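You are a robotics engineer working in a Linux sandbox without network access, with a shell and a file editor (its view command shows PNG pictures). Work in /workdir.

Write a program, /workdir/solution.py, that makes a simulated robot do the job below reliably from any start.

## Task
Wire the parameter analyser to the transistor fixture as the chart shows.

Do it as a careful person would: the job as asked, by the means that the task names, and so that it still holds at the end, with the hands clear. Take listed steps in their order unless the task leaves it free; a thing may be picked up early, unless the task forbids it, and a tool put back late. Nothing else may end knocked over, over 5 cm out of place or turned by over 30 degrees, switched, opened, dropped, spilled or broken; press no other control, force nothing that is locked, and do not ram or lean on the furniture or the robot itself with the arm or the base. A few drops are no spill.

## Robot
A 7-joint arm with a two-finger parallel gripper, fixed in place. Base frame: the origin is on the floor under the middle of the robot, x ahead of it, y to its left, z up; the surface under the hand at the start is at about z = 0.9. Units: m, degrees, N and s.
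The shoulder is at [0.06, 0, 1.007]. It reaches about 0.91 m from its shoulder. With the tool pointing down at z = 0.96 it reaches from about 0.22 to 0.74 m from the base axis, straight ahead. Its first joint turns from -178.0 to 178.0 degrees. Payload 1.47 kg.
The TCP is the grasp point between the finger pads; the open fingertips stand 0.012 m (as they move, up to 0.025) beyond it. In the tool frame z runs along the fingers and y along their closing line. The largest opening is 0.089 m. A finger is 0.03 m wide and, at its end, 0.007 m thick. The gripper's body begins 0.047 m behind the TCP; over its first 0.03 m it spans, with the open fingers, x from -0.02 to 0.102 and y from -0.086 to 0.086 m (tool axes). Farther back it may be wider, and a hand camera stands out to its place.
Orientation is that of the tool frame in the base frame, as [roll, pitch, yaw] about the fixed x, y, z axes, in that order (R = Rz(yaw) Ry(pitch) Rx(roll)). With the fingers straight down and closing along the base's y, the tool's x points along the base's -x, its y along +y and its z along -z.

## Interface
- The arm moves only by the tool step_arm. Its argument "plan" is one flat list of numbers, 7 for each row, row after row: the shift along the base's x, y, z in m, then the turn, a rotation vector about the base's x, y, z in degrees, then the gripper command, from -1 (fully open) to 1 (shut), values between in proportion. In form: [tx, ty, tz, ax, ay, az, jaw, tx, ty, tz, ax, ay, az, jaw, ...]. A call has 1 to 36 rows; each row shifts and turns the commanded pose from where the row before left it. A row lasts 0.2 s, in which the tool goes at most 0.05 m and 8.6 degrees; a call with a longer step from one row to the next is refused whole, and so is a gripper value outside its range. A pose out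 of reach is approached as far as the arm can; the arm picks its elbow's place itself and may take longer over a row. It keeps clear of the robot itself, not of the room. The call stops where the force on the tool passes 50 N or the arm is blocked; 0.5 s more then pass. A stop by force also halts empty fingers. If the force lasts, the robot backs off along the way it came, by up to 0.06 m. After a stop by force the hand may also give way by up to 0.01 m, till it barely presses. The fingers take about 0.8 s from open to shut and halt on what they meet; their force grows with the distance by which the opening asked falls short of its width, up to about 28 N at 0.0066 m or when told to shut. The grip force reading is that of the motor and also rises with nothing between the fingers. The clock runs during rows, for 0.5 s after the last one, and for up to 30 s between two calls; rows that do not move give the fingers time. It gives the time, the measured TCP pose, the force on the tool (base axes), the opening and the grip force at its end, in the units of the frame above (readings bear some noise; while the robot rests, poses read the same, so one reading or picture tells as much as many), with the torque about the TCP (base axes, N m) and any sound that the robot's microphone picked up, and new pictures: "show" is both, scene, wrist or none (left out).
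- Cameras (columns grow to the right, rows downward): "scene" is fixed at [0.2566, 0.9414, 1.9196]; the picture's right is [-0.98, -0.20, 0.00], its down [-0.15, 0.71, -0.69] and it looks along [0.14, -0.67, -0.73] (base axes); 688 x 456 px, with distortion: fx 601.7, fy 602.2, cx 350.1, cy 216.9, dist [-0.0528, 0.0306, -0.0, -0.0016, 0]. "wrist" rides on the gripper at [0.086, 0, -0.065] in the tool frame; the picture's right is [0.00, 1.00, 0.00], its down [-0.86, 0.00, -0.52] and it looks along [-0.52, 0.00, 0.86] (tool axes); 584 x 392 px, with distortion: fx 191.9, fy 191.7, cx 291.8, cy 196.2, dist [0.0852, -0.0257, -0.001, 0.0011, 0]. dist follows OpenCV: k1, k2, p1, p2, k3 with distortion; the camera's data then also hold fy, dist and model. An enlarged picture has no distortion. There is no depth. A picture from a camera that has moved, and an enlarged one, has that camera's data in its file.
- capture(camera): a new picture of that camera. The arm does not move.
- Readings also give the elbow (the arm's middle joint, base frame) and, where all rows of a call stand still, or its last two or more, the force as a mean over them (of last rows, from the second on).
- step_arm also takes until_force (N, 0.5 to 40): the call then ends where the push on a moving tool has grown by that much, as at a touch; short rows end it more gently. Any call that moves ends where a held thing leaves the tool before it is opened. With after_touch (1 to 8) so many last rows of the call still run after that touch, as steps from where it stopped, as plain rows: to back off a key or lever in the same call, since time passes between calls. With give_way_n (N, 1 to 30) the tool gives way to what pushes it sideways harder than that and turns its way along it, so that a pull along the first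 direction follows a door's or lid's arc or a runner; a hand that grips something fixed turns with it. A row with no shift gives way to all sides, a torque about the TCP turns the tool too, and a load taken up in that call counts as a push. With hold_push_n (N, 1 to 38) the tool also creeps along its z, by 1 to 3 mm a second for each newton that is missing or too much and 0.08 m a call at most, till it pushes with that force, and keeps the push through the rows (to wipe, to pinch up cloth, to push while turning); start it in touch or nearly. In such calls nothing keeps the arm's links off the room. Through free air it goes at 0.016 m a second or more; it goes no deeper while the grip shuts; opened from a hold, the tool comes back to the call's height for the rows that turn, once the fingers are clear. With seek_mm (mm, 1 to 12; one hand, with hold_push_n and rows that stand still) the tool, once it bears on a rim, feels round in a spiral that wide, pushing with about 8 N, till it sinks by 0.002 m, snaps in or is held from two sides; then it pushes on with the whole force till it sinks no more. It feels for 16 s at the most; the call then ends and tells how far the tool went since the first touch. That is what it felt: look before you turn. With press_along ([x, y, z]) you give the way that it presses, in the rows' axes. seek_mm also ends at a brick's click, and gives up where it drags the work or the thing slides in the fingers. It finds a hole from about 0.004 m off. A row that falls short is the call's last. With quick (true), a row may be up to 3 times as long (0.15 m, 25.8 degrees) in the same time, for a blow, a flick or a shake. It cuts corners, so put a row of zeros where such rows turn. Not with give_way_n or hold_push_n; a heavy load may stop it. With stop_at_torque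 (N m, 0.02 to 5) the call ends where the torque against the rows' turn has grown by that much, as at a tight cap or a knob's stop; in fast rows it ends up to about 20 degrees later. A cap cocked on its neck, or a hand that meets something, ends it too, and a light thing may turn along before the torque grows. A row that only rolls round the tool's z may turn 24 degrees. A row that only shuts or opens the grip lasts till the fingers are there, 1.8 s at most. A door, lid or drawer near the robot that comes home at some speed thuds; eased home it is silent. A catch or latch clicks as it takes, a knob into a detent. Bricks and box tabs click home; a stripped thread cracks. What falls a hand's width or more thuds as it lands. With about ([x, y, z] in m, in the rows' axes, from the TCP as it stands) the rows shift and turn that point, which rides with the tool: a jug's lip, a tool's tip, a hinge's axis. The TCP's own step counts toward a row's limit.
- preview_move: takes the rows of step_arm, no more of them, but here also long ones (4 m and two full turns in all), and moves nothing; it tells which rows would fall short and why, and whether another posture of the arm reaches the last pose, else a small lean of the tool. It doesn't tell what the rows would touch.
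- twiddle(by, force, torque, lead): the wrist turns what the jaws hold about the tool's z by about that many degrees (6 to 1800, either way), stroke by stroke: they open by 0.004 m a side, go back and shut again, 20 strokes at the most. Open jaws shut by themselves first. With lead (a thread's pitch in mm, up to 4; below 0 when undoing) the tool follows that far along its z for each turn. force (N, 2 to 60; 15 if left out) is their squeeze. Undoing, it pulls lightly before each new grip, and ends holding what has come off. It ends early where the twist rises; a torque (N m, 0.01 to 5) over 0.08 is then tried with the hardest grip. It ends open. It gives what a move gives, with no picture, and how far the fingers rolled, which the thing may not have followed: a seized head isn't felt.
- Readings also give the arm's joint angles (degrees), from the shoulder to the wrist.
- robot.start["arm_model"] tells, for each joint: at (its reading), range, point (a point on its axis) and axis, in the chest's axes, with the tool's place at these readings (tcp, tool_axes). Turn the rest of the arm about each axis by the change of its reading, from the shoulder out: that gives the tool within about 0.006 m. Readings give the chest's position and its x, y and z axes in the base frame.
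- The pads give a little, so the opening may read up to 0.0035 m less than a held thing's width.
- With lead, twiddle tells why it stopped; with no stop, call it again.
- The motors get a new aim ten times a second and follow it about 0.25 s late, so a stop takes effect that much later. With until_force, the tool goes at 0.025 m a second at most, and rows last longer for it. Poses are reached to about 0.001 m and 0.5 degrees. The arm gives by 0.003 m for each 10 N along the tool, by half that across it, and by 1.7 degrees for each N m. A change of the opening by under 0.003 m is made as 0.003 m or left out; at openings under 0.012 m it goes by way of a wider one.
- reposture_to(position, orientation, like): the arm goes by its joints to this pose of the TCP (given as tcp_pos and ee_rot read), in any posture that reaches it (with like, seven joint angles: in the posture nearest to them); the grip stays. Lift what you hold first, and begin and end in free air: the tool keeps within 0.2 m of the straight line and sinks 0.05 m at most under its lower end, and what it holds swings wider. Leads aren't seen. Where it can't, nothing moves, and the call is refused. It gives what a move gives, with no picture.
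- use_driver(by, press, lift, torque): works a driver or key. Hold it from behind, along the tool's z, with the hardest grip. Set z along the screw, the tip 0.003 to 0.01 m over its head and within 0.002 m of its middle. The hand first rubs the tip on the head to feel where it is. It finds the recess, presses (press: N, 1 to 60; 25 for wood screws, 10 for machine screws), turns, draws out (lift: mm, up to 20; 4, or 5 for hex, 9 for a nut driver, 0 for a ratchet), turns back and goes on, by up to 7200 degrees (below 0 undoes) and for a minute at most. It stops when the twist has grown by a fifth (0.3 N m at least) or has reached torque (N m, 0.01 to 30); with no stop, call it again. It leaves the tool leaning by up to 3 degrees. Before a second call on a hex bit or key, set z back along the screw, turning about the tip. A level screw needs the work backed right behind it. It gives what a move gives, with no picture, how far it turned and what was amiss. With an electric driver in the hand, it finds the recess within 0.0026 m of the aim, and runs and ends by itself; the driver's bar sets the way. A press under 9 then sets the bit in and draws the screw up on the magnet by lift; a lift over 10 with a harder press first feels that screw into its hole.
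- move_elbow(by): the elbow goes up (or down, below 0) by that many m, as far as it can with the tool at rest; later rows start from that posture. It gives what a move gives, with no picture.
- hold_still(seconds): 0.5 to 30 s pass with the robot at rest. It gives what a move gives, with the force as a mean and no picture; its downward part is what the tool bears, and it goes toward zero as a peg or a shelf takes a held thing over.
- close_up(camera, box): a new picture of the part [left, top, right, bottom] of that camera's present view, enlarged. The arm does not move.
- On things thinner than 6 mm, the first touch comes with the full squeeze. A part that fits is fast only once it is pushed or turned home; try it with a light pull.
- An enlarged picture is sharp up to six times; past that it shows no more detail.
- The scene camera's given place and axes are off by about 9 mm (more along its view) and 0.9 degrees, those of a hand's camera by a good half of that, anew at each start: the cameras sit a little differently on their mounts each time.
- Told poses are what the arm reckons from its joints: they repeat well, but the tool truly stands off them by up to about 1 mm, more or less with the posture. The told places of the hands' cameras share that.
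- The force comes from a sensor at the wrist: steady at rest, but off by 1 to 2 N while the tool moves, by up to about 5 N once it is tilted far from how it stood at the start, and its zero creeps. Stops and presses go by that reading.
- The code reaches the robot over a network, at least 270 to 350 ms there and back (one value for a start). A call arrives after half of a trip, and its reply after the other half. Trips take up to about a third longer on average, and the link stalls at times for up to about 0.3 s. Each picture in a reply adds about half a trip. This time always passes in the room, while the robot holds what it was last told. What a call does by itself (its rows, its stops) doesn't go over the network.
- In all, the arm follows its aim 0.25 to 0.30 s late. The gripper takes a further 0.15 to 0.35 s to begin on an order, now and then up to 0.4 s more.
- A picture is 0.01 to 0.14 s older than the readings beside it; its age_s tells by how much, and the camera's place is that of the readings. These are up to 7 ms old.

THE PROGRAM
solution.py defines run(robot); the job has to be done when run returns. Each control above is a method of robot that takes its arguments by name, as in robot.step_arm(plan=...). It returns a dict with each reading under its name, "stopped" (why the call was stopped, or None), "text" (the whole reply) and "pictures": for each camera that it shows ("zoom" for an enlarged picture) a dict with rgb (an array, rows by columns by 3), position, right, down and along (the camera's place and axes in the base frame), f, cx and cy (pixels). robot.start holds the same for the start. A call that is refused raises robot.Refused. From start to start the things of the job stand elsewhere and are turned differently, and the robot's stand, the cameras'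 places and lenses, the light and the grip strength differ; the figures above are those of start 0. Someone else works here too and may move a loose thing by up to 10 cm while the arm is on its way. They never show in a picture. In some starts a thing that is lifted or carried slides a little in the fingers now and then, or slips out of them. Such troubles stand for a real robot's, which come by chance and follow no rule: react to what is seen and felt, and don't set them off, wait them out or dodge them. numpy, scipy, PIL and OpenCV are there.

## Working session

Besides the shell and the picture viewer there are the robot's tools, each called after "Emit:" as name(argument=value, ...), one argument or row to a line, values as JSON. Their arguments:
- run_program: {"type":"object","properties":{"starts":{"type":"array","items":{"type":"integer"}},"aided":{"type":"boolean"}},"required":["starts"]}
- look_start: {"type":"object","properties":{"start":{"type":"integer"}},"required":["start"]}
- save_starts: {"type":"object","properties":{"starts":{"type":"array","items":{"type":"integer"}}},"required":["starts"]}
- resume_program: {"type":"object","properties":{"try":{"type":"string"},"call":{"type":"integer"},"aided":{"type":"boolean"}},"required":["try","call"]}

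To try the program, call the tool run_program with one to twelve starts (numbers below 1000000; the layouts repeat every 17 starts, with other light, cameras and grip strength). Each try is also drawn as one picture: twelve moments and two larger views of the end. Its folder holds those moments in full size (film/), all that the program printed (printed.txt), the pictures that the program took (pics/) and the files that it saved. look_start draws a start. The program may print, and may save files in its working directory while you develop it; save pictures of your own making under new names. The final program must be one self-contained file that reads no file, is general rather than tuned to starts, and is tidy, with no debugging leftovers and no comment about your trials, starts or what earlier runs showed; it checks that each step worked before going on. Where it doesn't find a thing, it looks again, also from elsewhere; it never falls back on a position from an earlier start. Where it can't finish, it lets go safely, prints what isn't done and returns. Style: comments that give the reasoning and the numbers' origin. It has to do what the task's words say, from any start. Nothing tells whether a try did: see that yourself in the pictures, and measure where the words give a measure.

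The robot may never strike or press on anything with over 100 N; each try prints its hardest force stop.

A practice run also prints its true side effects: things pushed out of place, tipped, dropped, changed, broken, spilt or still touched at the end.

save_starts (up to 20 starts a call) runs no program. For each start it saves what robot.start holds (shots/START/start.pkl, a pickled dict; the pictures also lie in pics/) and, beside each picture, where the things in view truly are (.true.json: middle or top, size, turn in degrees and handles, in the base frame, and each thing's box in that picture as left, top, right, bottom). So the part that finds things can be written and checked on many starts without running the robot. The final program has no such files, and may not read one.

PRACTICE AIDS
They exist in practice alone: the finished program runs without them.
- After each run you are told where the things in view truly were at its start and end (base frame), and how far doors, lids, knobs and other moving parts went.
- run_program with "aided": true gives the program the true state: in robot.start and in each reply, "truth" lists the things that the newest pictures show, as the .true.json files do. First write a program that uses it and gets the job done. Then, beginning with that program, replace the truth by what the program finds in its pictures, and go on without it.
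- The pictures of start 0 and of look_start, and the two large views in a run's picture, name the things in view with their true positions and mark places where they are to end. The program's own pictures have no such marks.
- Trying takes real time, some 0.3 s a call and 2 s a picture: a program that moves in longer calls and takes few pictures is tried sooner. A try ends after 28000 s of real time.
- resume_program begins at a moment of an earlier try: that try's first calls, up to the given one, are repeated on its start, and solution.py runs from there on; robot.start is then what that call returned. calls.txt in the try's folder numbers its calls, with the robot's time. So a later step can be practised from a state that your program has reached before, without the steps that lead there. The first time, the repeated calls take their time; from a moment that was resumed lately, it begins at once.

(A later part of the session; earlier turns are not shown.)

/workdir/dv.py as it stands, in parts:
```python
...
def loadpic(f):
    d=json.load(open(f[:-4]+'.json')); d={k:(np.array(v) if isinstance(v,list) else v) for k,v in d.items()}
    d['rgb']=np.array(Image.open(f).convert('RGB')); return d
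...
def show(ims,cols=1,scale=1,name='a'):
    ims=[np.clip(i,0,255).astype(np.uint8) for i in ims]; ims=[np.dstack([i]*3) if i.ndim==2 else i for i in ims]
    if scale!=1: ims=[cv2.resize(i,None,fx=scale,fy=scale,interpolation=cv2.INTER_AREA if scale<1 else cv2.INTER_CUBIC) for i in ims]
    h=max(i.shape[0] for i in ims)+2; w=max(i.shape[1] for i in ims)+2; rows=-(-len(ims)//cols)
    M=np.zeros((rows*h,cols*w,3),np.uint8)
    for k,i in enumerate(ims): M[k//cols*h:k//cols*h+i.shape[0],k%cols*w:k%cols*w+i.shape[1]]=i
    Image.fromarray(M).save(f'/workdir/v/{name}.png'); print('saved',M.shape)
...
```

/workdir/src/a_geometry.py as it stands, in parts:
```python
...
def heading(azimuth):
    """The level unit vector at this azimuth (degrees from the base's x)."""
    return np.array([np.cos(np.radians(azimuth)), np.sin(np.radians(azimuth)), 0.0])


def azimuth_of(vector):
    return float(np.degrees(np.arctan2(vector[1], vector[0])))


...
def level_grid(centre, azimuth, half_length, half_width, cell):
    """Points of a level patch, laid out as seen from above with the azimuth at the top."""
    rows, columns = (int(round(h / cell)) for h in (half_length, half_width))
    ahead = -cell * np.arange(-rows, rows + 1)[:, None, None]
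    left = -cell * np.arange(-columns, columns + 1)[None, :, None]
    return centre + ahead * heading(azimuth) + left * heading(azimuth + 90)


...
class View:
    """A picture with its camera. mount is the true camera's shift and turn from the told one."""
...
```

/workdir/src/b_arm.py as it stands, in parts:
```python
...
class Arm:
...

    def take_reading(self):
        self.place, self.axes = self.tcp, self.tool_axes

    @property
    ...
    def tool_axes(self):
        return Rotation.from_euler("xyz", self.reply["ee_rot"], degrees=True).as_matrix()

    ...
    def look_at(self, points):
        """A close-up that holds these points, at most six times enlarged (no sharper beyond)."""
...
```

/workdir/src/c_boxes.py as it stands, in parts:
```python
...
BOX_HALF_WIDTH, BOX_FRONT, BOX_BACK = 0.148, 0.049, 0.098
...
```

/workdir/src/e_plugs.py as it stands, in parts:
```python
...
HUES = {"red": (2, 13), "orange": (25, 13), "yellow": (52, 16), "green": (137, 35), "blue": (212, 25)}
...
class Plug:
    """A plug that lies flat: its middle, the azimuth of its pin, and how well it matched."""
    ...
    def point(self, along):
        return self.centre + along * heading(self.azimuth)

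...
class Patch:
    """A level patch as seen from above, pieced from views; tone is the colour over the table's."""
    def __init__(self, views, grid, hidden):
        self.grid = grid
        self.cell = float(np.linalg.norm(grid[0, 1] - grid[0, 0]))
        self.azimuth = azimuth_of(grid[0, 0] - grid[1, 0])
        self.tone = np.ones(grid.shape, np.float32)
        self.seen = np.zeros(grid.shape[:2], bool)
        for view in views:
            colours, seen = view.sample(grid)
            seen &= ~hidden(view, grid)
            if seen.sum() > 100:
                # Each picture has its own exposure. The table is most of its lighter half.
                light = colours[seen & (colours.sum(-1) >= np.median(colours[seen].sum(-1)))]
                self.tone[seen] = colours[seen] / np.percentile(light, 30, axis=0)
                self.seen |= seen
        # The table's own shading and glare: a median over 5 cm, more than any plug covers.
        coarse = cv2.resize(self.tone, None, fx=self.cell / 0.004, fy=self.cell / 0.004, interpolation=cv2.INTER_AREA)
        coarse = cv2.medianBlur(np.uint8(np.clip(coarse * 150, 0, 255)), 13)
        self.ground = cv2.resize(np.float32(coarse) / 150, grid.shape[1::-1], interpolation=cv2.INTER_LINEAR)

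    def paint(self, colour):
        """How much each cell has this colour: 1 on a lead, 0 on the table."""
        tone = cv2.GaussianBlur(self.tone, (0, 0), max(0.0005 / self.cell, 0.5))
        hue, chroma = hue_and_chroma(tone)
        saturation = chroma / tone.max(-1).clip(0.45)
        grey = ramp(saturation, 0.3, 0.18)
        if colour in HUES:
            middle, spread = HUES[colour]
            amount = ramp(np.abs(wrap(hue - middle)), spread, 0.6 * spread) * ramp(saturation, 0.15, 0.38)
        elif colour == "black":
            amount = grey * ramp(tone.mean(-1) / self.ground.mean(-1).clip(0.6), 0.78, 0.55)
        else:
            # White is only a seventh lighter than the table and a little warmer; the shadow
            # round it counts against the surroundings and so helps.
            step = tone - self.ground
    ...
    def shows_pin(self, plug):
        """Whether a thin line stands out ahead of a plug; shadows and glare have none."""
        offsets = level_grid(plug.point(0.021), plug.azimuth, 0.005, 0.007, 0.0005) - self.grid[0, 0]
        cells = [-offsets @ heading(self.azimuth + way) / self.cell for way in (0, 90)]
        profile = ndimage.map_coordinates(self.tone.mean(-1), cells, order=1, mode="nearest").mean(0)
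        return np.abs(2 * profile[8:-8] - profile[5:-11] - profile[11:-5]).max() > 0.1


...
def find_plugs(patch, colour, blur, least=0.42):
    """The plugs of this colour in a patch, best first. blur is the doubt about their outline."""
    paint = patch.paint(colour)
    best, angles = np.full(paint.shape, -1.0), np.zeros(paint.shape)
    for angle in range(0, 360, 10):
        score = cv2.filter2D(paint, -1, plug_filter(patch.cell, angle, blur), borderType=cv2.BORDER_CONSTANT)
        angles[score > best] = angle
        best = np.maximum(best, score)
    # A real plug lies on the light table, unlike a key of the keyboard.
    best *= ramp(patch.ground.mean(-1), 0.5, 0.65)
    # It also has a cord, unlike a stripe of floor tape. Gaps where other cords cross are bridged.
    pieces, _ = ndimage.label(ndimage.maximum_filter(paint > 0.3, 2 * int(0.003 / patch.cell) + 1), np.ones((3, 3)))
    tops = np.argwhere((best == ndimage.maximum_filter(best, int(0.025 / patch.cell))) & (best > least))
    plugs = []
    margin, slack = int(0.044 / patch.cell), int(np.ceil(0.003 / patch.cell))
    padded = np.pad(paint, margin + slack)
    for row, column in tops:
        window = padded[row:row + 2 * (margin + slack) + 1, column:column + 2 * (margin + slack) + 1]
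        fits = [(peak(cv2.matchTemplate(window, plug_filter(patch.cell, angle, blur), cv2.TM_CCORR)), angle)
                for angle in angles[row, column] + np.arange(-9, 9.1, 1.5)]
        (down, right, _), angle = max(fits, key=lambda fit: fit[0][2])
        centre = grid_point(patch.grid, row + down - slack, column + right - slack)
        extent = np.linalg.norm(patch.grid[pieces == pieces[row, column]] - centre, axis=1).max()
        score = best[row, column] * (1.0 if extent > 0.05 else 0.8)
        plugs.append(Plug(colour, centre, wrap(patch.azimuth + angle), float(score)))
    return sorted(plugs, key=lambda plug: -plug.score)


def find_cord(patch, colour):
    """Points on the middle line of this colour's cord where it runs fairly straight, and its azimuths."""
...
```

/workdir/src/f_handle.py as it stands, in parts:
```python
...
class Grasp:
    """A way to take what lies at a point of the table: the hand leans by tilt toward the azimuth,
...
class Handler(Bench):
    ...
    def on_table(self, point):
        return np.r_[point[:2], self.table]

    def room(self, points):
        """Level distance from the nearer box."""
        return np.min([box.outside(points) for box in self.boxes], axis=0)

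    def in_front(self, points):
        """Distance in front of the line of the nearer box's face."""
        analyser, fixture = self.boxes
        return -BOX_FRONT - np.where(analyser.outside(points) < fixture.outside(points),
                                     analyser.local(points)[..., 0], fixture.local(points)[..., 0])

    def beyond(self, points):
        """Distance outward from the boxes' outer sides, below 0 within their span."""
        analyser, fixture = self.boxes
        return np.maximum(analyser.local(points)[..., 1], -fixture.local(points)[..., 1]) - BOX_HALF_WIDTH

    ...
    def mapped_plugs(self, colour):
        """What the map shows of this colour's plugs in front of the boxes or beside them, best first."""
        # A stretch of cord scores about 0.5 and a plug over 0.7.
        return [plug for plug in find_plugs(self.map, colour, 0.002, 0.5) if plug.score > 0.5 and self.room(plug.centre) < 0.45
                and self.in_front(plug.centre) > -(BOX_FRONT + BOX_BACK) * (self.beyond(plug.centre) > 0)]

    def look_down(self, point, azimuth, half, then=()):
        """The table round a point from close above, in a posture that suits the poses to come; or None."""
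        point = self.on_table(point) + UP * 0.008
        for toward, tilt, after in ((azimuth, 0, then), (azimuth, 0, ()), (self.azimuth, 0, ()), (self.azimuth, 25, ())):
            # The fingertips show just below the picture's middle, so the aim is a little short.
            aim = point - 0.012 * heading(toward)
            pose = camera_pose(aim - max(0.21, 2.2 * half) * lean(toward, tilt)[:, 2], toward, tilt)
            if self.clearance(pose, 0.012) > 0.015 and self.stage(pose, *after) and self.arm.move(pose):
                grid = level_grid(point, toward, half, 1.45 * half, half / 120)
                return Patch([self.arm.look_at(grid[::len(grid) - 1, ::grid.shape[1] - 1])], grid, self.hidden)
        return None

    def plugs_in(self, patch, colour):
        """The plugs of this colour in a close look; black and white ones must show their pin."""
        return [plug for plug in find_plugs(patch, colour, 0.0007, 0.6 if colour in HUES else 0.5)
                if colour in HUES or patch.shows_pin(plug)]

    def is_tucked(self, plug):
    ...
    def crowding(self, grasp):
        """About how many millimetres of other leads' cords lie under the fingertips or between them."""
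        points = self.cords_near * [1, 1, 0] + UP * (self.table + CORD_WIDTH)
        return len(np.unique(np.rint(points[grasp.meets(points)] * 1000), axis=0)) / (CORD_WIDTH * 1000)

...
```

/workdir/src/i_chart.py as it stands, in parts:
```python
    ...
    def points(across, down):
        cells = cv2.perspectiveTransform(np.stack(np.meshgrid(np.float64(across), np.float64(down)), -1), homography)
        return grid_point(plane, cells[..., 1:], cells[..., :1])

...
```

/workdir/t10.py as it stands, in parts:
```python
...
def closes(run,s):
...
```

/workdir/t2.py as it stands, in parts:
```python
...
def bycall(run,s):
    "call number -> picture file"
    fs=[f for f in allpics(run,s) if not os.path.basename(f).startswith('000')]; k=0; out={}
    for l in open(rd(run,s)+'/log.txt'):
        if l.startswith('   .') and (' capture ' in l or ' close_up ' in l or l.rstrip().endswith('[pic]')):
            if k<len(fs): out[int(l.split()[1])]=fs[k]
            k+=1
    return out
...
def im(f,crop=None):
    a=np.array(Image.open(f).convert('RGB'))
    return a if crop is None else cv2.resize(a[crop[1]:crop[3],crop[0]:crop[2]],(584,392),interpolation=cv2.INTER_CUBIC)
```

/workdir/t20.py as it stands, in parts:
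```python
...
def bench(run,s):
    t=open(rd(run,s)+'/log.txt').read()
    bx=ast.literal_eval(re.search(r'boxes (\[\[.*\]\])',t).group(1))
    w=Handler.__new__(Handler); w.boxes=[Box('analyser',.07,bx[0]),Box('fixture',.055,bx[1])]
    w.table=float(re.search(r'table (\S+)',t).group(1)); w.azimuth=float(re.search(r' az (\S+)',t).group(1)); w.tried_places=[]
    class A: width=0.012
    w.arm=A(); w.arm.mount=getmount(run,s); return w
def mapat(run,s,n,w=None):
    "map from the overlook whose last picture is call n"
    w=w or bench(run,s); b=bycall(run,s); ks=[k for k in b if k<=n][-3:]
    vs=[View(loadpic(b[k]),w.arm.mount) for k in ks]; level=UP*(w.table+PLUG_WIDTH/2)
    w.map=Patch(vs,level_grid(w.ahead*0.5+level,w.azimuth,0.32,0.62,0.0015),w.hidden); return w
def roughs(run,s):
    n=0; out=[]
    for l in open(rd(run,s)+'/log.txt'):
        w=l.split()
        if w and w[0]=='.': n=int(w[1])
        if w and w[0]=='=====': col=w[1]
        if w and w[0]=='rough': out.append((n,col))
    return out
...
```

View /workdir/v/a.png

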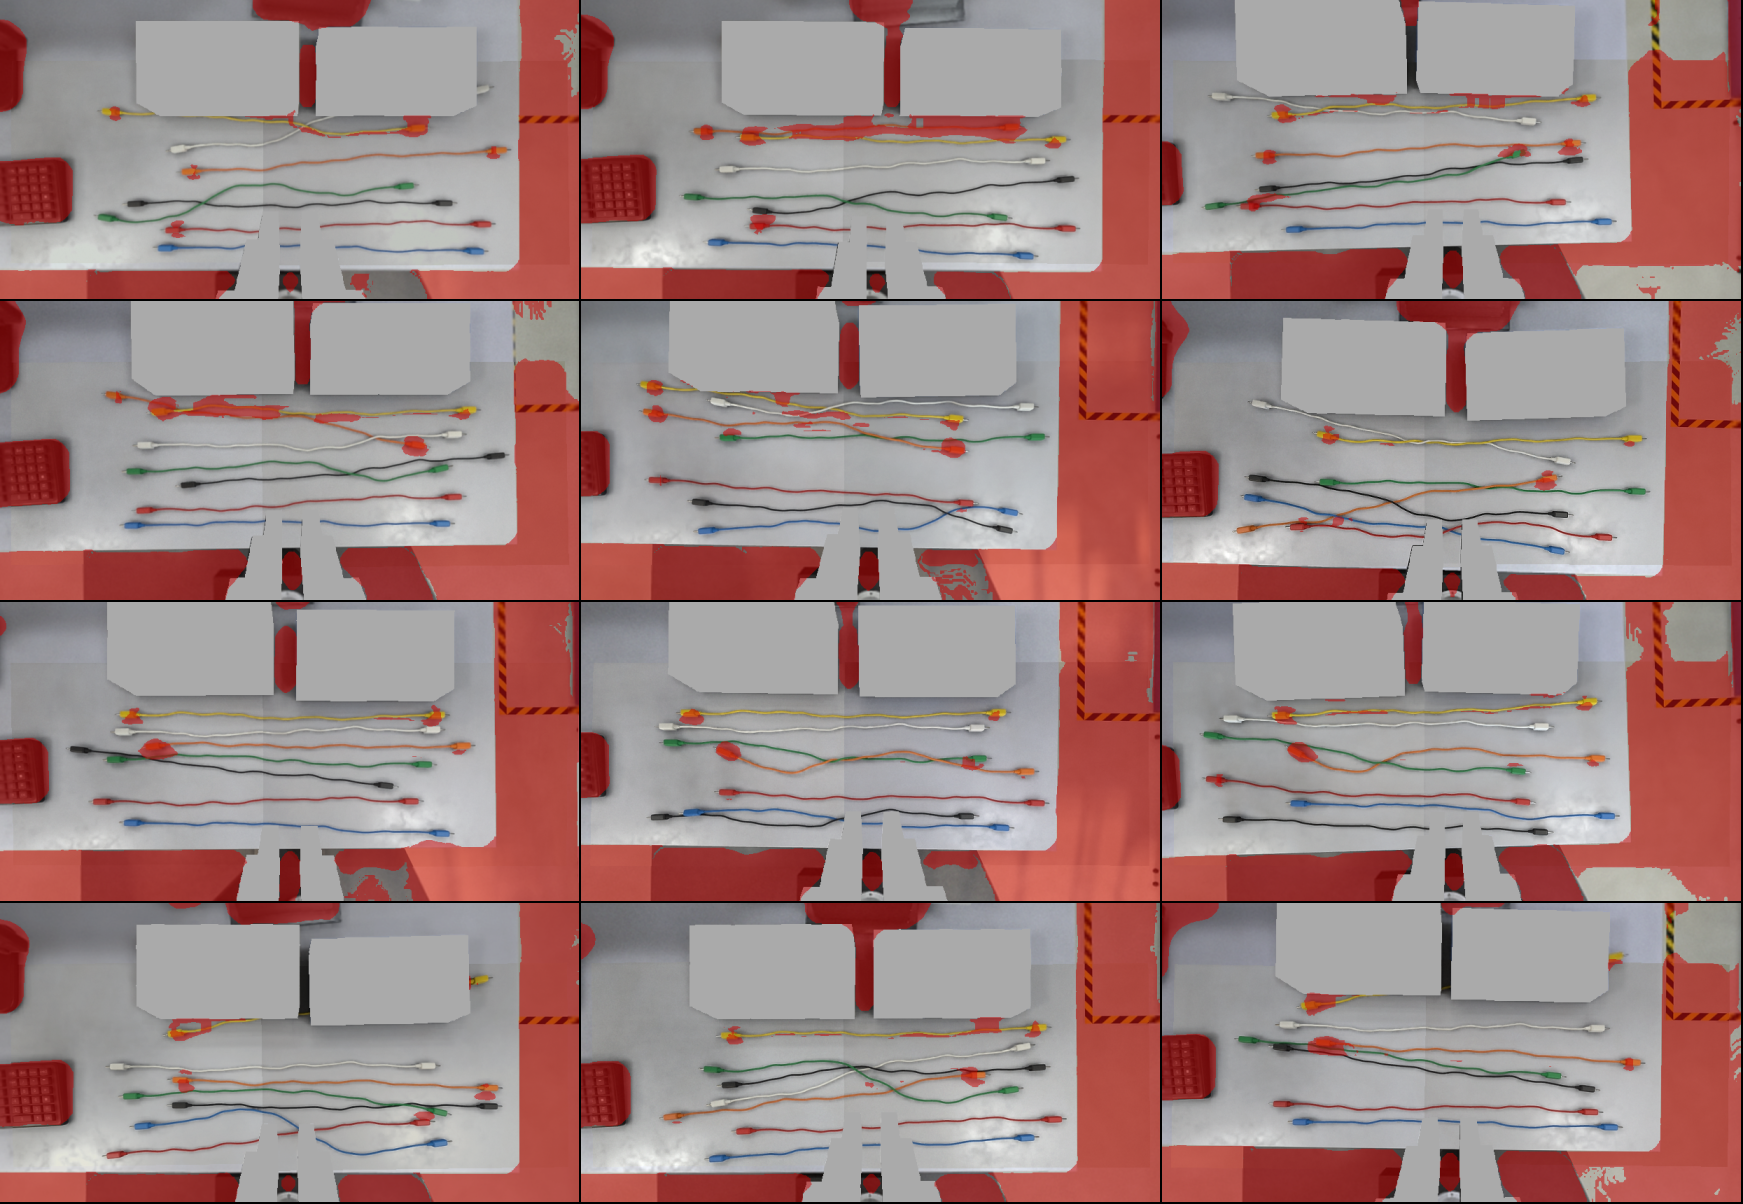

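```bash
cd /workdir && grep -h "^touch" runs/033_*/log.txt | awk '{print $2}' | sort -n | tr '\n' ' '; echo; grep -c "left the tool" runs/03[23]_*/log.txt runs/021_*/log.txt | grep -v ":0"; grep -B6 -h "left the tool" runs/032_*/log.txt | cut -c1-140 | grep -v "^   \. [0-9]* \(repo\|capt\|clos\)" | head -90
```

```text
-1.6 -1.4 -1.4 -1.3 -1.3 -1.3 -1.3 -1.3 -1.2 -1.2 -1.1 -1.1 -1.1 -1.1 -1.1 -1.0 -1.0 -1.0 -0.9 -0.9 -0.9 -0.9 -0.9 -0.9 -0.9 -0.9 -0.9 -0.9 -0.9 -0.9 -0.9 -0.9 -0.8 -0.8 -0.8 -0.8 -0.8 -0.8 -0.8 -0.8 -0.8 -0.7 -0.7 -0.7 -0.7 -0.7 -0.7 -0.7 -0.6 -0.6 -0.6 -0.6 -0.6 -0.6 -0.5 -0.5 -0.5 -0.5 -0.5 -0.5 -0.5 -0.5 -0.5 -0.5 -0.5 -0.5 -0.5 -0.4 -0.4 -0.4 -0.4 -0.4 -0.4 -0.4 -0.4 -0.4 -0.4 -0.4 -0.4 -0.4 -0.4 -0.4 -0.4 -0.3 -0.3 -0.3 -0.3 -0.3 -0.3 -0.3 -0.3 -0.3 -0.3 -0.2 -0.2 -0.2 -0.2 -0.2 -0.2 -0.2 -0.2 -0.1 -0.1 -0.1 -0.1 -0.1 -0.1 -0.1 -0.0 -0.0 0.0 0.1 0.1 0.1 0.2 0.3 0.3 0.3 0.3 0.3 0.3 0.3 0.4 0.4 0.4 0.4 0.5 0.5 0.5 0.5 0.5 0.6 0.6 0.7 0.9 1.1 1.1 1.3 1.5 1.7 2.4 2.6 2.6 3.1 4.0 4.6 
runs/032_start17/log.txt:2
runs/032_start21/log.txt:1
runs/032_start25/log.txt:3
runs/032_start29/log.txt:1
runs/032_start30/log.txt:1
runs/033_start34/log.txt:1
runs/033_start38/log.txt:1
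runs/033_start44/log.txt:1
   . 463 step 824.2 [0.4942, 0.2848, 0.9271] F [-0.6, -0.5, 0.3] w 0.0299 q [64, 1, -25, 130, 137, 1, -138] stopped in row 9: the force on t
landed -0.1
   . 464 step 825.4 [0.494, 0.2862, 0.9282] F [-0.4, -0.2, -0.5] w 0.0299 q [64, 1, -25, 130, 137, 1, -137]  
   . 465 step 827.0 [0.4953, 0.2834, 0.928] F [2.4, -2.1, -0.4] w 0.0136 q [64, 0, -26, 130, 137, 1, -138]  [pic]
width 0.0136
tip [13.2379 -0.     49.1835]
   . 466 step 830.4 [0.4824, 0.1664, 1.0261] F [-0.4, -0.2, 0.0] w 0.0 q [27, -24, -6, 143, 0, 31, -86] stopped in row 12: the held thing le
--
   . 483 step 863.7 [0.4217, 0.2258, 0.928] F [-0.1, -0.2, 0.3] w 0.019 q [80, -27, -63, 149, 43, 31, -105] stopped in row 10: the force on 
landed 0.8
   . 484 step 864.7 [0.4216, 0.2254, 0.9287] F [0.1, -0.1, -0.4] w 0.019 q [80, -27, -62, 149, 43, 31, -104]  
   . 485 step 866.4 [0.4215, 0.2255, 0.9289] F [-0.3, -0.1, -0.3] w 0.0133 q [80, -27, -62, 149, 43, 31, -104]  [pic]
width 0.0133
tip [12.7707 -0.     49.6399]
   . 486 step 869.4 [0.4431, 0.1132, 1.0266] F [0.1, -0.1, 0.1] w 0.0 q [53, -35, -37, 138, -8, 53, -113] stopped in row 11: the held thing 
--
   . 515 step 1014.6 [0.5113, 0.3594, 0.9309] F [-0.7, 0.1, 1.0] w 0.0221 q [37, 7, 2, 126, 97, 15, -111] stopped in row 9: the force on the
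landed 3.6
   . 516 step 1016.6 [0.5112, 0.3593, 0.931] F [-0.5, 0.4, 0.4] w 0.0221 q [37, 7, 2, 126, 97, 15, -111]  
   . 517 step 1018.3 [0.5104, 0.3602, 0.9311] F [-0.1, -0.2, 0.5] w 0.0132 q [37, 7, 2, 126, 97, 15, -111]  [pic]
width 0.0132
tip [10.729   0.     51.1071]
   . 518 step 1021.5 [0.513, 0.2474, 1.0233] F [-0.6, 0.2, -0.3] w 0.0 q [28, -9, -1, 127, 10, 36, -97] stopped in row 11: the held thing le
--
   . 189 step 354.1 [0.2945, -0.1785, 0.9509] F [0.3, 0.2, 0.0] w 0.0189 q [10, -48, -12, 168, -63, 73, 129]  
   . 190 step 356.9 [0.295, -0.1784, 0.9254] F [0.0, -0.1, 2.3] w 0.0189 q [9, -44, -13, 170, -66, 69, 133]  
landed -4.2
   . 191 step 358.0 [0.2949, -0.1784, 0.9254] F [0.5, 0.0, 0.9] w 0.0192 q [9, -44, -13, 170, -66, 69, 133]  
   . 192 step 359.7 [0.2934, -0.1782, 0.9256] F [-5.2, 1.0, 2.9] w 0.0144 q [9, -44, -13, 170, -66, 69, 133]  [pic]
width 0.0144
   . 193 step 361.2 [0.3009, -0.182, 0.9417] F [0.2, 0.0, 0.0] w 0.0 q [9, -44, -13, 167, -65, 70, 130] stopped in row 4: the held thing lef
--
   . 203 step 381.2 [0.2935, -0.1798, 0.9513] F [0.2, -0.1, -0.1] w 0.0189 q [10, -48, -12, 168, -64, 73, 129]  
   . 204 step 384.4 [0.2942, -0.1792, 0.9254] F [-0.1, -0.1, 1.1] w 0.0189 q [9, -44, -13, 170, -67, 69, 133] stopped in row 10: the force o
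landed -4.2
   . 205 step 385.5 [0.2941, -0.1794, 0.9264] F [0.5, 0.1, 0.2] w 0.0189 q [9, -44, -13, 170, -66, 70, 133]  
   . 206 step 387.0 [0.2917, -0.1792, 0.9258] F [-7.4, 2.5, 2.6] w 0.0102 q [9, -44, -13, 170, -66, 70, 133]  [pic]
width 0.0102
   . 207 step 388.3 [0.3017, -0.1844, 0.9433] F [-0.1, 0.2, -0.4] w 0.0 q [9, -44, -13, 167, -66, 70, 130] stopped in row 3: the held thing 
--
   . 1246 step 2372.1 [0.4952, 0.3989, 0.9304] F [1.4, 0.4, 1.7] w 0.0221 q [29, 40, 25, 66, -20, 90, 163] stopped in row 9: the force on th
landed 3.1
   . 1247 step 2373.4 [0.4953, 0.3989, 0.9304] F [1.2, 0.4, 1.5] w 0.0221 q [29, 40, 25, 66, -20, 90, 163]  
   . 1248 step 2374.8 [0.4953, 0.3988, 0.9304] F [1.2, 0.0, 0.4] w 0.0128 q [29, 40, 25, 66, -20, 90, 164]  [pic]
width 0.0128
   . 1249 step 2376.7 [0.5022, 0.402, 0.9512] F [1.5, 0.1, 0.1] w 0.0131 q [31, 42, 24, 60, -22, 94, 160]  
   . 1250 step 2377.5 [0.5051, 0.4027, 0.9517] F [1.4, 0.0, 0.0] w 0.0128 q [31, 43, 24, 59, -22, 95, 159] stopped in row 1: the held thing 
--
   . 535 step 893.8 [0.3146, 0.3274, 0.9277] F [-1.1, -0.2, 0.2] w 0.0221 q [18, -8, 11, 142, 63, 60, -125] stopped in row 9: the force on t
landed 0.4
   . 536 step 894.9 [0.3139, 0.3277, 0.9285] F [-0.8, 0.1, -0.6] w 0.0221 q [18, -9, 11, 143, 63, 60, -124]  
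   . 537 step 897.3 [0.3142, 0.3278, 0.9286] F [-1.3, 0.3, 1.8] w 0.0127 q [18, -8, 11, 143, 63, 60, -125]  [pic]
width 0.0127
tip [12.396 -0.    48.66 ]
   . 538 step 901.7 [0.5378, 0.2268, 1.0847] F [-1.0, 0.3, -1.0] w 0.0 q [5, -8, 28, 117, -36, 51, -106] stopped in row 18: the held thing l
--
   . 64 step 125.4 [0.6062, -0.0552, 0.9932] F [-0.1, 1.3, 10.7] w 0.0136 q [36, -5, -44, 130, 41, 22, 116]  
   . 65 step 126.5 [0.6066, -0.0543, 0.9925] F [-1.3, 1.8, 12.4] w 0.0136 q [36, -5, -44, 130, 42, 22, 116]  
   . 66 step 127.7 [0.6068, -0.0542, 0.9925] F [-4.4, 2.9, 16.4] w 0.0136 q [36, -5, -44, 130, 41, 22, 116]  
   . 67 step 128.8 [0.6067, -0.0539, 0.9924] F [-4.2, 2.5, 19.0] w 0.0136 q [36, -5, -43, 130, 41, 21, 117]  
   . 68 step 130.0 [0.6057, -0.0532, 0.987] F [-1.7, 5.2, 14.2] w 0.0129 q [36, -4, -44, 131, 42, 21, 115]  heard: snap 
push seated touch 1.001 1.6:0.1(5,0.3) 2.9:1.5(2,0.3) 5.6:3.1(2,0.5) 7.2:5.8(1,0.3) 7.8:8.4(2,0.5) 7.8:10.6(1,0.4) 8.5:12.3(0,0.4) 8.5:16.3(
   . 69 step 131.4 [0.6054, -0.0532, 0.9868] F [1.6, -0.5, 0.4] w 0.0129 q [36, -5, -43, 131, 43, 20, 114] stopped in row 1: the held thing 
```

```bash
cd /workdir && cat > t21.py <<'EOF'
from t20 import *
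L=[]
for s,n in ((40,640),(41,540),(39,662),(38,850)):
    k=[r for r in roughs(33,s) if r[0]>n-8][0][0]
    w=mapat(33,s,k); a=np.clip(w.map.tone*170,0,255).astype(np.uint8); b=a.copy()
    P=find_cord(w.map,'black')[0]
    o=(P-w.map.grid[0,0]); r=-o@w.ahead/w.map.cell; c=-o@w.left/w.map.cell
    b[np.int32(np.rint(r)),np.int32(np.rint(c))]=(255,0,255)
    L+=[a,b]
show(L,2,1)
EOF
python3 t21.py
```

```text
saved (1716, 1658, 3)
```

View /workdir/v/a.png

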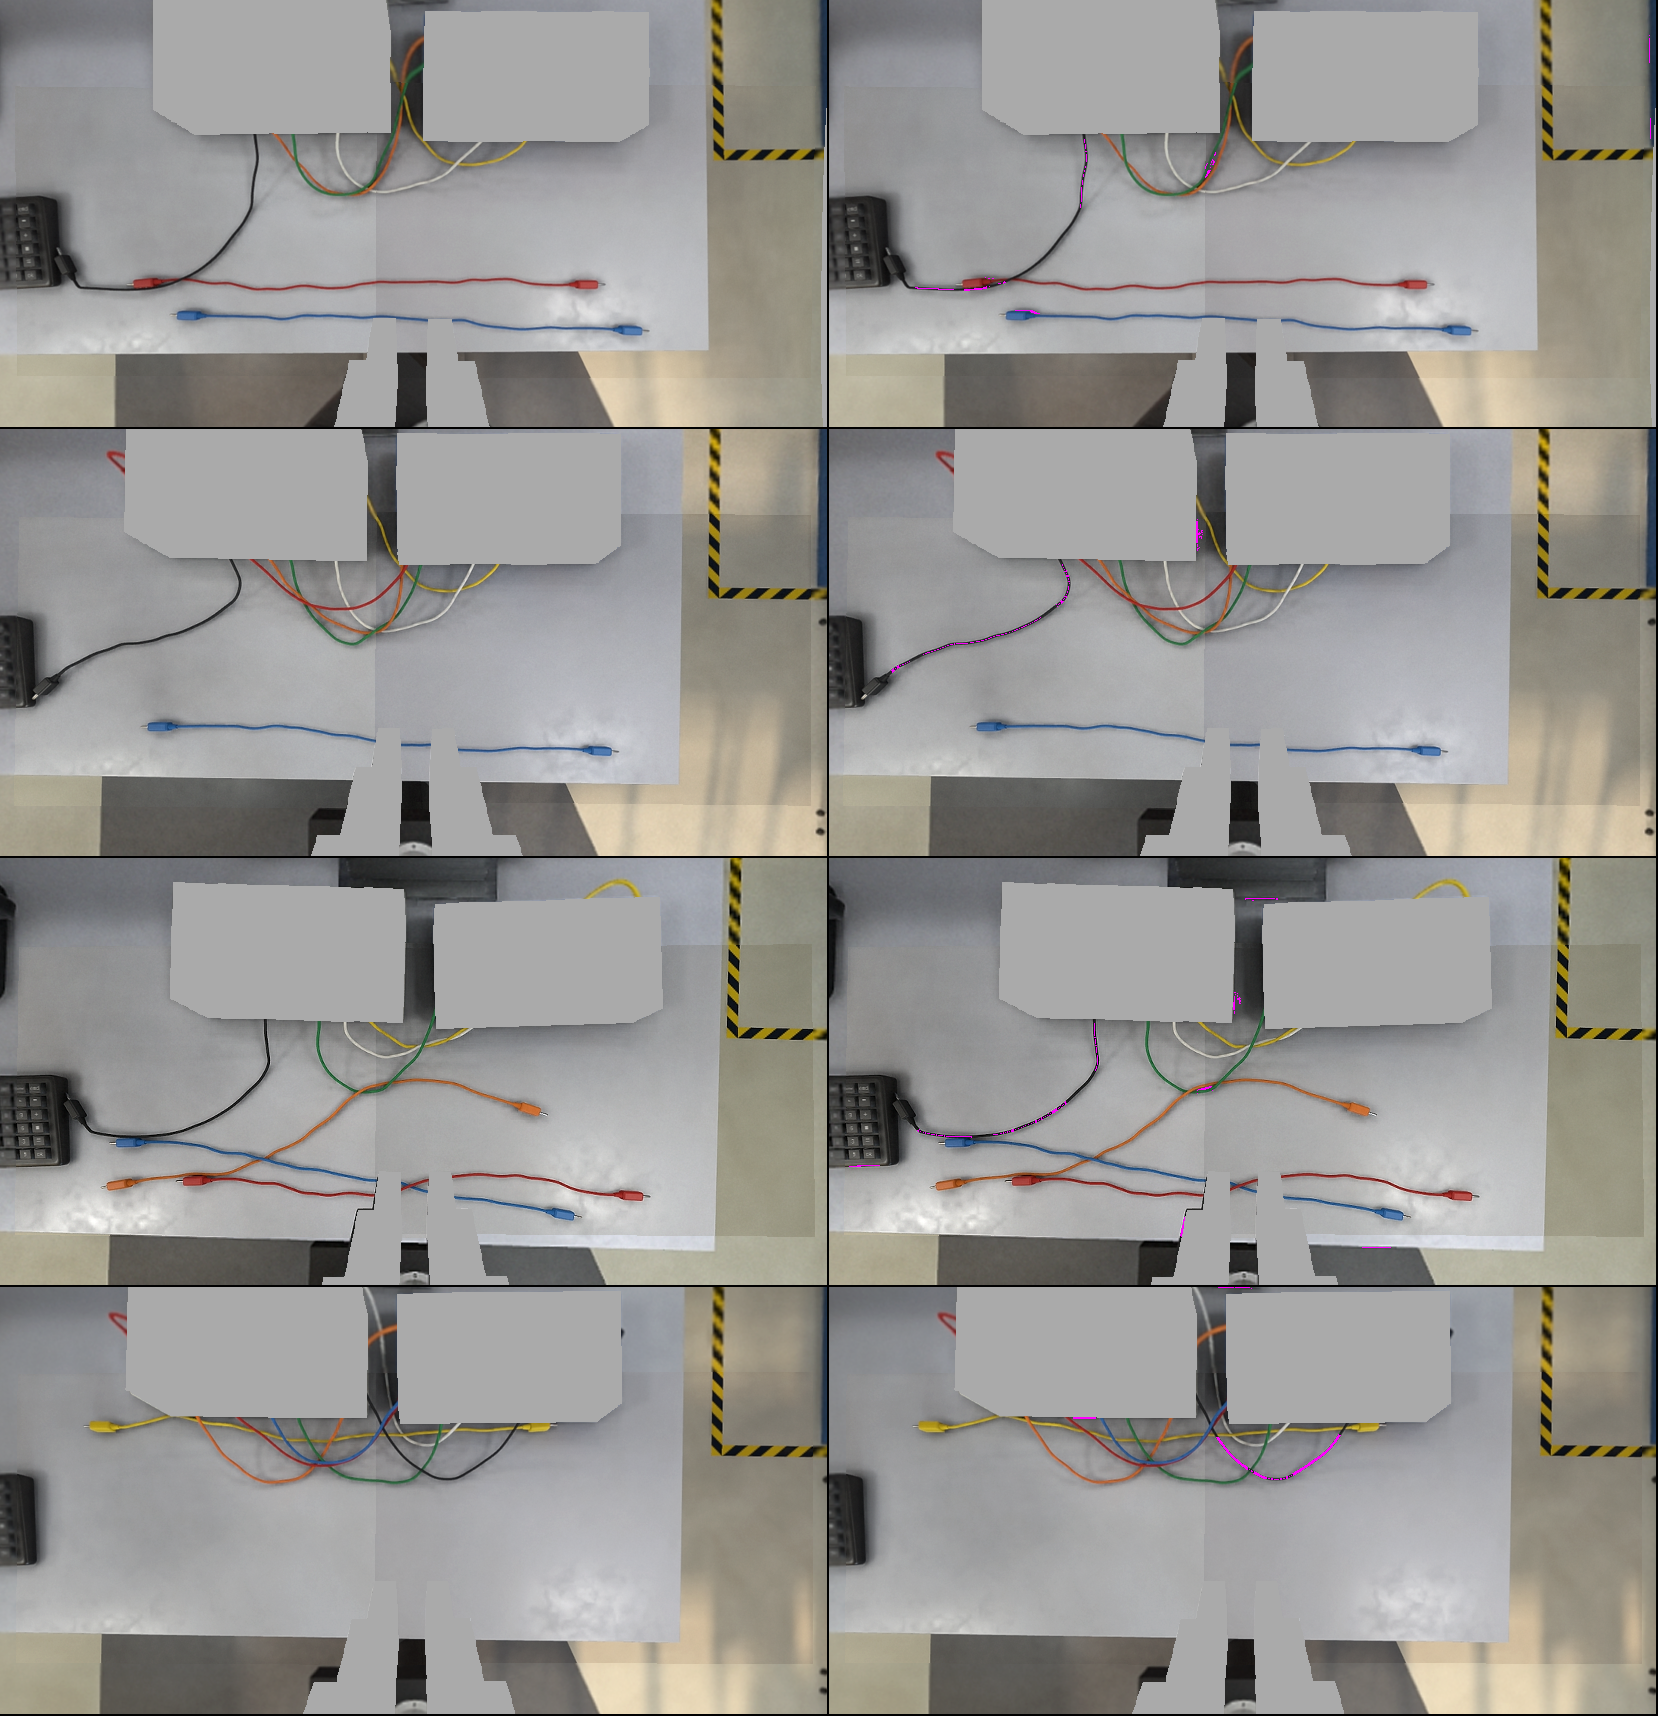

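```bash
cd /workdir && grep -h "^stands" runs/033_*/log.txt | awk '{ if ($5<0.6 || $6>0.7) print }' | head -40; grep -n "^stands" runs/033_start38/log.txt | tail -9; python3 -c "
from t2 import *
b=bycall(33,38); ks=[k for k in b if 830<k<846]; print(ks)
show([im(b[k]) for k in ks[-4:]],2,1.3)"
```

```text
stands fixture 6 black 1.0 0.71 [0.2254 0.2446 0.2887]
stands fixture 2 red 0.57 0.0 [1.0951 0.3993 0.3732]
stands analyser 5 black 0.91 0.75 [0.2458 0.2435 0.2222]
stands analyser 5 black 1.0 0.72 [0.2481 0.2481 0.229 ]
stands analyser 5 black 1.0 0.74 [0.2656 0.2677 0.25  ]
stands fixture 4 white 0.0 0.0 [1.5182 1.5872 2.3636]
stands fixture 6 black 0.0 0.71 [0.2273 0.2569 0.4545]
stands fixture 4 white 0.0 0.03 [1.4696 1.5714 2.2622]
stands fixture 6 black 0.01 0.72 [0.2435 0.2857 0.4878]
stands fixture 4 white 0.0 0.0 [1.36   1.41   2.0417]
stands fixture 6 black 0.0 0.74 [0.21   0.23   0.4028]
stands fixture 6 black 1.0 0.71 [0.283  0.2883 0.3033]
1228:stands fixture 0 orange 0.62 0.15 [1.1227 0.6147 0.3506]
1229:stands fixture 1 green 0.86 0.32 [0.2273 0.8624 0.7273]
1230:stands fixture 2 red 0.9 0.29 [1.2455 0.2936 0.4286]
1231:stands fixture 6 black 0.0 0.71 [0.2273 0.2569 0.4545]
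1232:stands fixture 3 blue 1.0 0.09 [0.2545 0.7982 2.0649]
1235:stands fixture 4 white 0.0 0.03 [1.4696 1.5714 2.2622]
1236:stands fixture 6 black 0.01 0.72 [0.2435 0.2857 0.4878]
1239:stands fixture 4 white 0.0 0.0 [1.36   1.41   2.0417]
1240:stands fixture 6 black 0.0 0.74 [0.21   0.23   0.4028]
[833, 836, 838, 840, 843, 844, 845]
saved (1024, 1522, 3)
```

View /workdir/v/a.png

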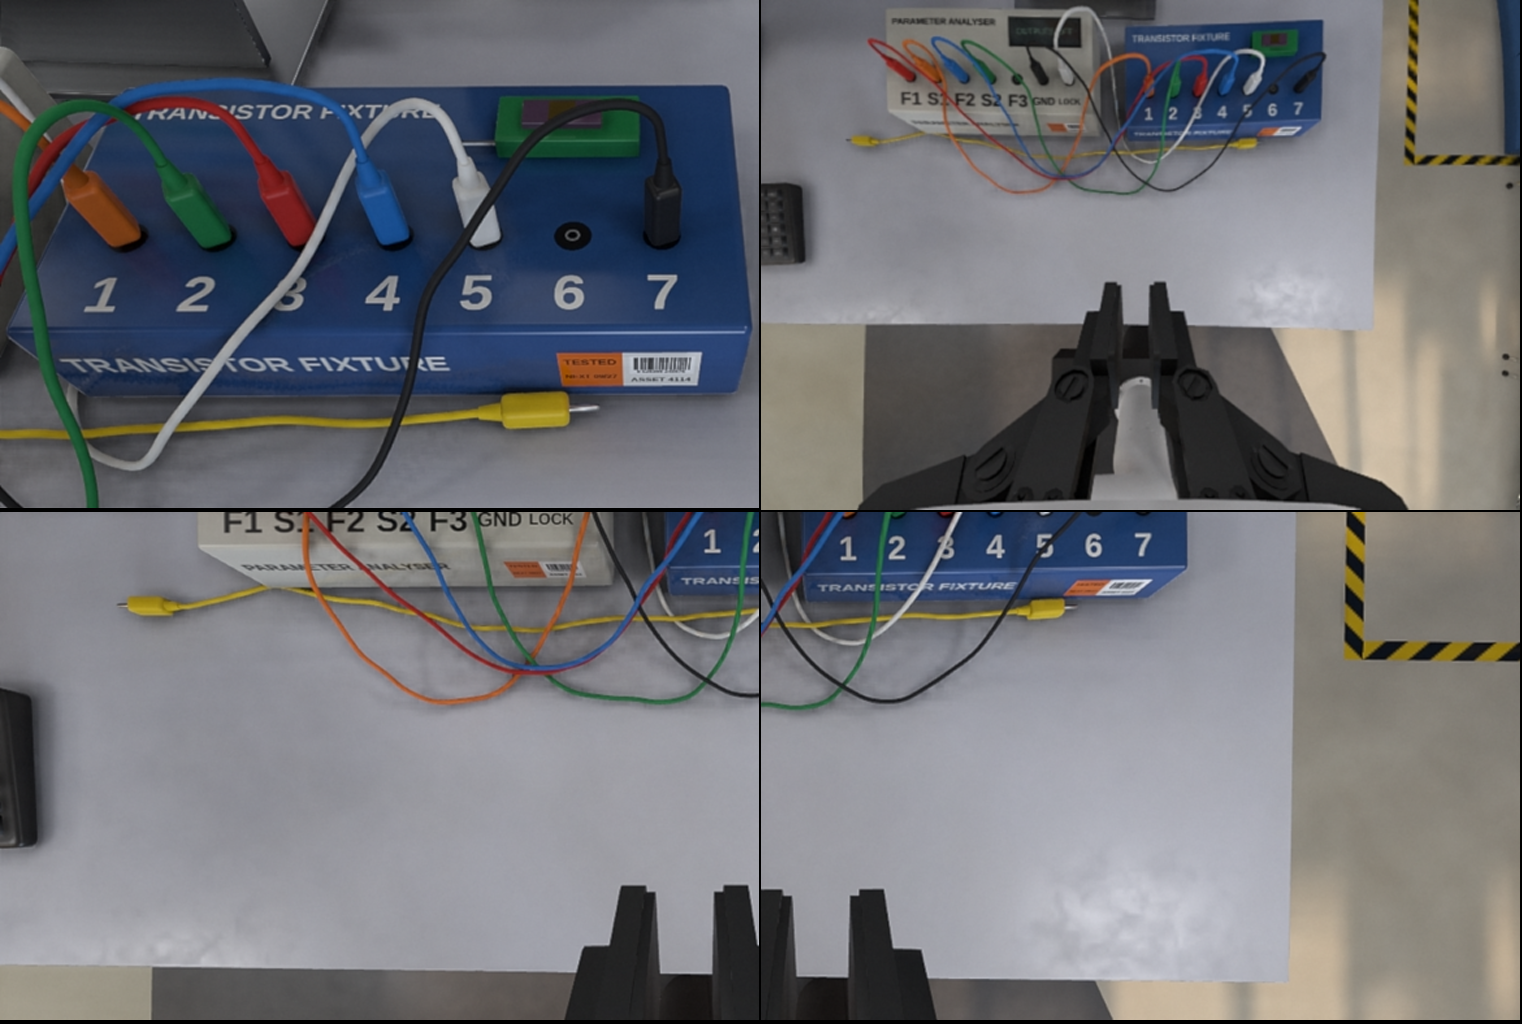

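```bash
cd /workdir && cp -r src bak/src_033 && python3 - <<'EOF'
import re
def sub(f,a,b):
    t=open(f).read(); assert t.count(a)==1,(f,a[:60],t.count(a)); open(f,'w').write(t.replace(a,b))

# ---- arm
sub('src/b_arm.py','''    def take_reading(self):
        self.place, self.axes = self.tcp, self.tool_axes
''','''    def take_reading(self, view=None):
        """Go on from where the tool is. The readings' noise is about 1 mm at the fingertips,
        so before fine work this is done with a picture, whose pose has none."""
        self.place, self.axes = (view.tcp, view.tool_axes) if view else (self.tcp, self.tool_axes)
''')

# ---- plugs
sub('src/e_plugs.py','''        self.ground = cv2.resize(np.float32(coarse) / 150, grid.shape[1::-1], interpolation=cv2.INTER_LINEAR)
''','''        self.ground = cv2.resize(np.float32(coarse) / 150, grid.shape[1::-1], interpolation=cv2.INTER_LINEAR)

    def on_bench(self, margin):
        """The cells that keep this far from the floor, which is warmer in colour than the table,
        and from large dark things. Patches under 6 cm across are leads."""
        light = self.ground.mean(-1)
        other = (self.ground[..., 0] - self.ground[..., 2] > 0.07 * light) | (light < 0.6)
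        other = ndimage.minimum_filter(other, 2 * int(0.03 / self.cell) + 1)
        return ~ndimage.maximum_filter(other, 2 * int((0.03 + margin) / self.cell) + 1)

    def at(self, values, points):
        """The values of a map over this patch at these points."""
        cells = [(self.grid[0, 0] - points) @ heading(self.azimuth + way) / self.cell for way in (0, 90)]
        return ndimage.map_coordinates(np.float32(values), np.reshape(cells, (2, -1)), order=1,
                                       mode="nearest").reshape(np.shape(points)[:-1])
''')
sub('src/e_plugs.py','''        offsets = level_grid(plug.point(0.021), plug.azimuth, 0.005, 0.007, 0.0005) - self.grid[0, 0]
        cells = [-offsets @ heading(self.azimuth + way) / self.cell for way in (0, 90)]
        profile = ndimage.map_coordinates(self.tone.mean(-1), cells, order=1, mode="nearest").mean(0)
''','''        profile = self.at(self.tone.mean(-1), level_grid(plug.point(0.021), plug.azimuth, 0.005, 0.007, 0.0005)).mean(0)
''')
sub('src/e_plugs.py','''    return sorted(plugs, key=lambda plug: -plug.score)
''','''    plugs.sort(key=lambda plug: -plug.score)
    # A plug's relief and cord, with their shadow, can pass for a second plug that points backward.
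    return [plug for rank, plug in enumerate(plugs)
            if all(np.linalg.norm(plug.centre - better.point(-0.03)) > 0.025 for better in plugs[:rank])]
''')
EOF
cat t10.py | head -30
```

```text
from t2 import *
def closes(run,s):
    pc=bycall(run,s); out=[]; n=0; title=None
    for l in open(rd(run,s)+'/log.txt'):
        w=l.split()
        if not w: continue
        if w[0]=='.': n=int(w[1]); continue
        if w[0]=='=====': title=w[1:]
        if w[0]=='close' and n in pc:
            v=[float(x) for x in re.findall(r'-?\d+\.\d*',l.replace('float64',''))]
            out.append(dict(s=s,call=n,title=title,f=pc[n],v=v))
    return out
if __name__=='__main__':
    ims=[]
    for s,c in ((17,747),(17,760),(26,521),(22,332),(22,356),(30,547),(30,895),(31,536),(25,155),(25,168),(25,181),(21,322),(25,477),(25,509),(29,1095),(31,661),(28,453),(28,371),(32,321),(32,337)):
        h=next((x for x in closes(32,s) if x['call']>c and x['v']),None); v=View(loadpic(h['f']),getmount(32,s))
        a=np.clip(v.rgb*1.25,0,255).astype(np.uint8); p=np.array(h['v'][:3]); u=v.project(np.array([p,p+0.028*heading(h['v'][3])])).astype(int)
        cv2.arrowedLine(a,tuple(u[0].tolist()),tuple(u[1].tolist()),(255,0,255),2); cv2.putText(a,f"{s}@{h['call']} {h['title'][0]} {h['v'][4]} ({p[0]:.2f},{p[1]:.2f})",(5,30),0,0.9,(255,0,255),2); ims.append(a)
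    show(ims,4,0.56)
```

```bash
cd /workdir && python3 - <<'EOF'
def sub(f,a,b):
    t=open(f).read(); assert t.count(a)==1,(f,a[:60],t.count(a)); open(f,'w').write(t.replace(a,b))
sub('src/e_plugs.py','''    plugs.sort(key=lambda plug: -plug.score)
    # A plug's relief and cord, with their shadow, can pass for a second plug that points backward.
    return [plug for rank, plug in enumerate(plugs)
            if all(np.linalg.norm(plug.centre - better.point(-0.03)) > 0.025 for better in plugs[:rank])]
''','''    return sorted(plugs, key=lambda plug: -plug.score)
''')
f='src/f_handle.py'
sub(f,'''        return [plug for plug in find_plugs(patch, colour, 0.0007, 0.6 if colour in HUES else 0.5)
                if colour in HUES or patch.shows_pin(plug)]
''','''        plugs = [plug for plug in find_plugs(patch, colour, 0.0007, 0.6 if colour in HUES else 0.5)
                 if colour in HUES or patch.shows_pin(plug)]
        # A plug's relief and cord, with their shadow, can pass for a second plug that points backward.
        return [plug for rank, plug in enumerate(plugs)
                if all(np.linalg.norm(plug.centre - better.point(-0.03)) > 0.025 for better in plugs[:rank])]
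''')
sub(f,'''        # A stretch of cord scores about 0.5 and a plug over 0.7.
        return [plug for plug in find_plugs(self.map, colour, 0.002, 0.5) if plug.score > 0.5 and self.room(plug.centre) < 0.45
                and self.in_front(plug.centre) > -(BOX_FRONT + BOX_BACK) * (self.beyond(plug.centre) > 0)]
''','''        # A stretch of cord scores about 0.5, tape on the floor up to 0.65, and a plug over 0.7.
        least = np.where(self.map.on_bench(0.01), 0.5, 0.68)
        return [plug for plug in find_plugs(self.map, colour, 0.002, 0.5)
                if plug.score > self.map.at(least, plug.centre) and self.room(plug.centre) < 0.45
                and self.in_front(plug.centre) > -(BOX_FRONT + BOX_BACK) * (self.beyond(plug.centre) > 0)]
''')
sub(f,'''                return Patch([self.arm.look_at(grid[::len(grid) - 1, ::grid.shape[1] - 1])], grid, self.hidden)
''','''                view = self.arm.look_at(grid[::len(grid) - 1, ::grid.shape[1] - 1])
                self.arm.take_reading(view)
                return Patch([view], grid, self.hidden)
''')
EOF
cat > t22.py <<'EOF'
from t20 import *
from t10 import closes
import collections
# black paint variants on close looks: plug scores and false crowding
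res=[]
for s in (34,36,37,38,40,41,44):
    w=bench(33,s)
    for c in closes(33,s):
        if not c['v']: continue
        v=View(loadpic(c['f']),w.arm.mount); p=np.array(c['v'][:3]); az=c['v'][3]
        g=level_grid(p,azimuth_of(v.tool_axes[:,0]),0.06,0.087,0.0005); P=Patch([v],g,w.hidden)
        ratio=cv2.GaussianBlur(P.tone,(0,0),1).mean(-1)/P.ground.mean(-1).clip(0.6)
        col=c['title'][0]; pl=Plug(col,p,az,1)
        if col=='black':
            res.append(('blk',s,c['call'],np.percentile(P.at(ratio,np.array([pl.point(a) for a in np.arange(-0.04,0.01,0.001)])),[10,50,90]).round(2)))
        else:
            G=Grasp(w.on_table(p),az); out=[]
            for lim in (0.62,0.5,0.45,0.4):
                own=ndimage.maximum_filter(P.paint(col)>0.2,5)
                w.cords_near=g[(P.paint('black')>0.7)&(ratio<lim)&~own]; out.append(round(w.crowding(G),1))
            if out[0]>3: res.append(('crowd',s,c['call'],out))
for r in res: print(*r)
EOF
python3 t22.py | awk 'NR%2==0' | head -70
```

```text
crowd 34 227 [8.1, 0.8, 0.6, 0.0]
crowd 34 265 [8.1, 1.1, 0.6, 0.0]
crowd 34 337 [6.1, 0.8, 0.0, 0.0]
crowd 34 375 [5.0, 0.8, 0.0, 0.0]
crowd 34 458 [4.2, 0.0, 0.0, 0.0]
crowd 34 515 [16.7, 1.9, 0.0, 0.0]
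crowd 34 562 [11.4, 0.8, 0.0, 0.0]
blk 34 774 [0.24 0.28 0.31]
crowd 36 62 [6.4, 0.8, 0.0, 0.0]
crowd 36 177 [4.7, 0.0, 0.0, 0.0]
blk 36 317 [0.23 0.27 0.29]
blk 36 364 [0.23 0.28 0.31]
blk 36 398 [0.23 0.28 0.31]
crowd 36 515 [36.9, 28.1, 26.9, 24.4]
crowd 37 41 [3.6, 0.3, 0.0, 0.0]
crowd 37 336 [11.1, 8.6, 8.6, 8.3]
blk 37 456 [0.22 0.26 0.32]
blk 37 490 [0.23 0.28 0.31]
blk 37 524 [0.23 0.28 0.31]
blk 37 558 [0.23 0.27 0.31]
blk 37 775 [0.24 0.28 0.44]
blk 37 809 [0.24 0.3  0.32]
crowd 38 41 [13.3, 4.7, 2.5, 0.0]
crowd 38 79 [16.7, 4.7, 1.7, 0.0]
crowd 38 116 [12.5, 3.6, 0.6, 0.0]
crowd 38 162 [11.7, 3.3, 0.6, 0.0]
crowd 38 339 [21.9, 18.9, 15.3, 10.0]
crowd 38 367 [22.2, 19.4, 16.1, 11.1]
crowd 38 398 [25.0, 12.5, 8.1, 4.2]
crowd 38 483 [3.1, 0.0, 0.0, 0.0]
blk 38 694 [0.21 0.24 0.26]
crowd 40 43 [5.6, 0.0, 0.0, 0.0]
crowd 40 300 [6.1, 5.8, 4.7, 3.9]
blk 40 475 [0.2  0.24 0.25]
blk 40 509 [0.21 0.24 0.26]
blk 40 543 [0.21 0.24 0.25]
blk 40 582 [0.23 0.26 0.29]
crowd 41 51 [5.3, 0.6, 0.0, 0.0]
crowd 41 140 [8.3, 0.0, 0.0, 0.0]
blk 41 422 [0.21 0.24 0.26]
blk 41 456 [0.2  0.24 0.25]
blk 41 490 [0.22 0.24 0.25]
blk 41 601 [0.23 0.26 0.39]
blk 41 673 [0.22 0.26 0.39]
crowd 44 173 [9.2, 0.8, 0.0, 0.0]
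crowd 44 240 [10.6, 0.0, 0.0, 0.0]
crowd 44 689 [20.3, 17.5, 16.7, 16.4]
blk 44 834 [0.26 0.28 0.31]
```

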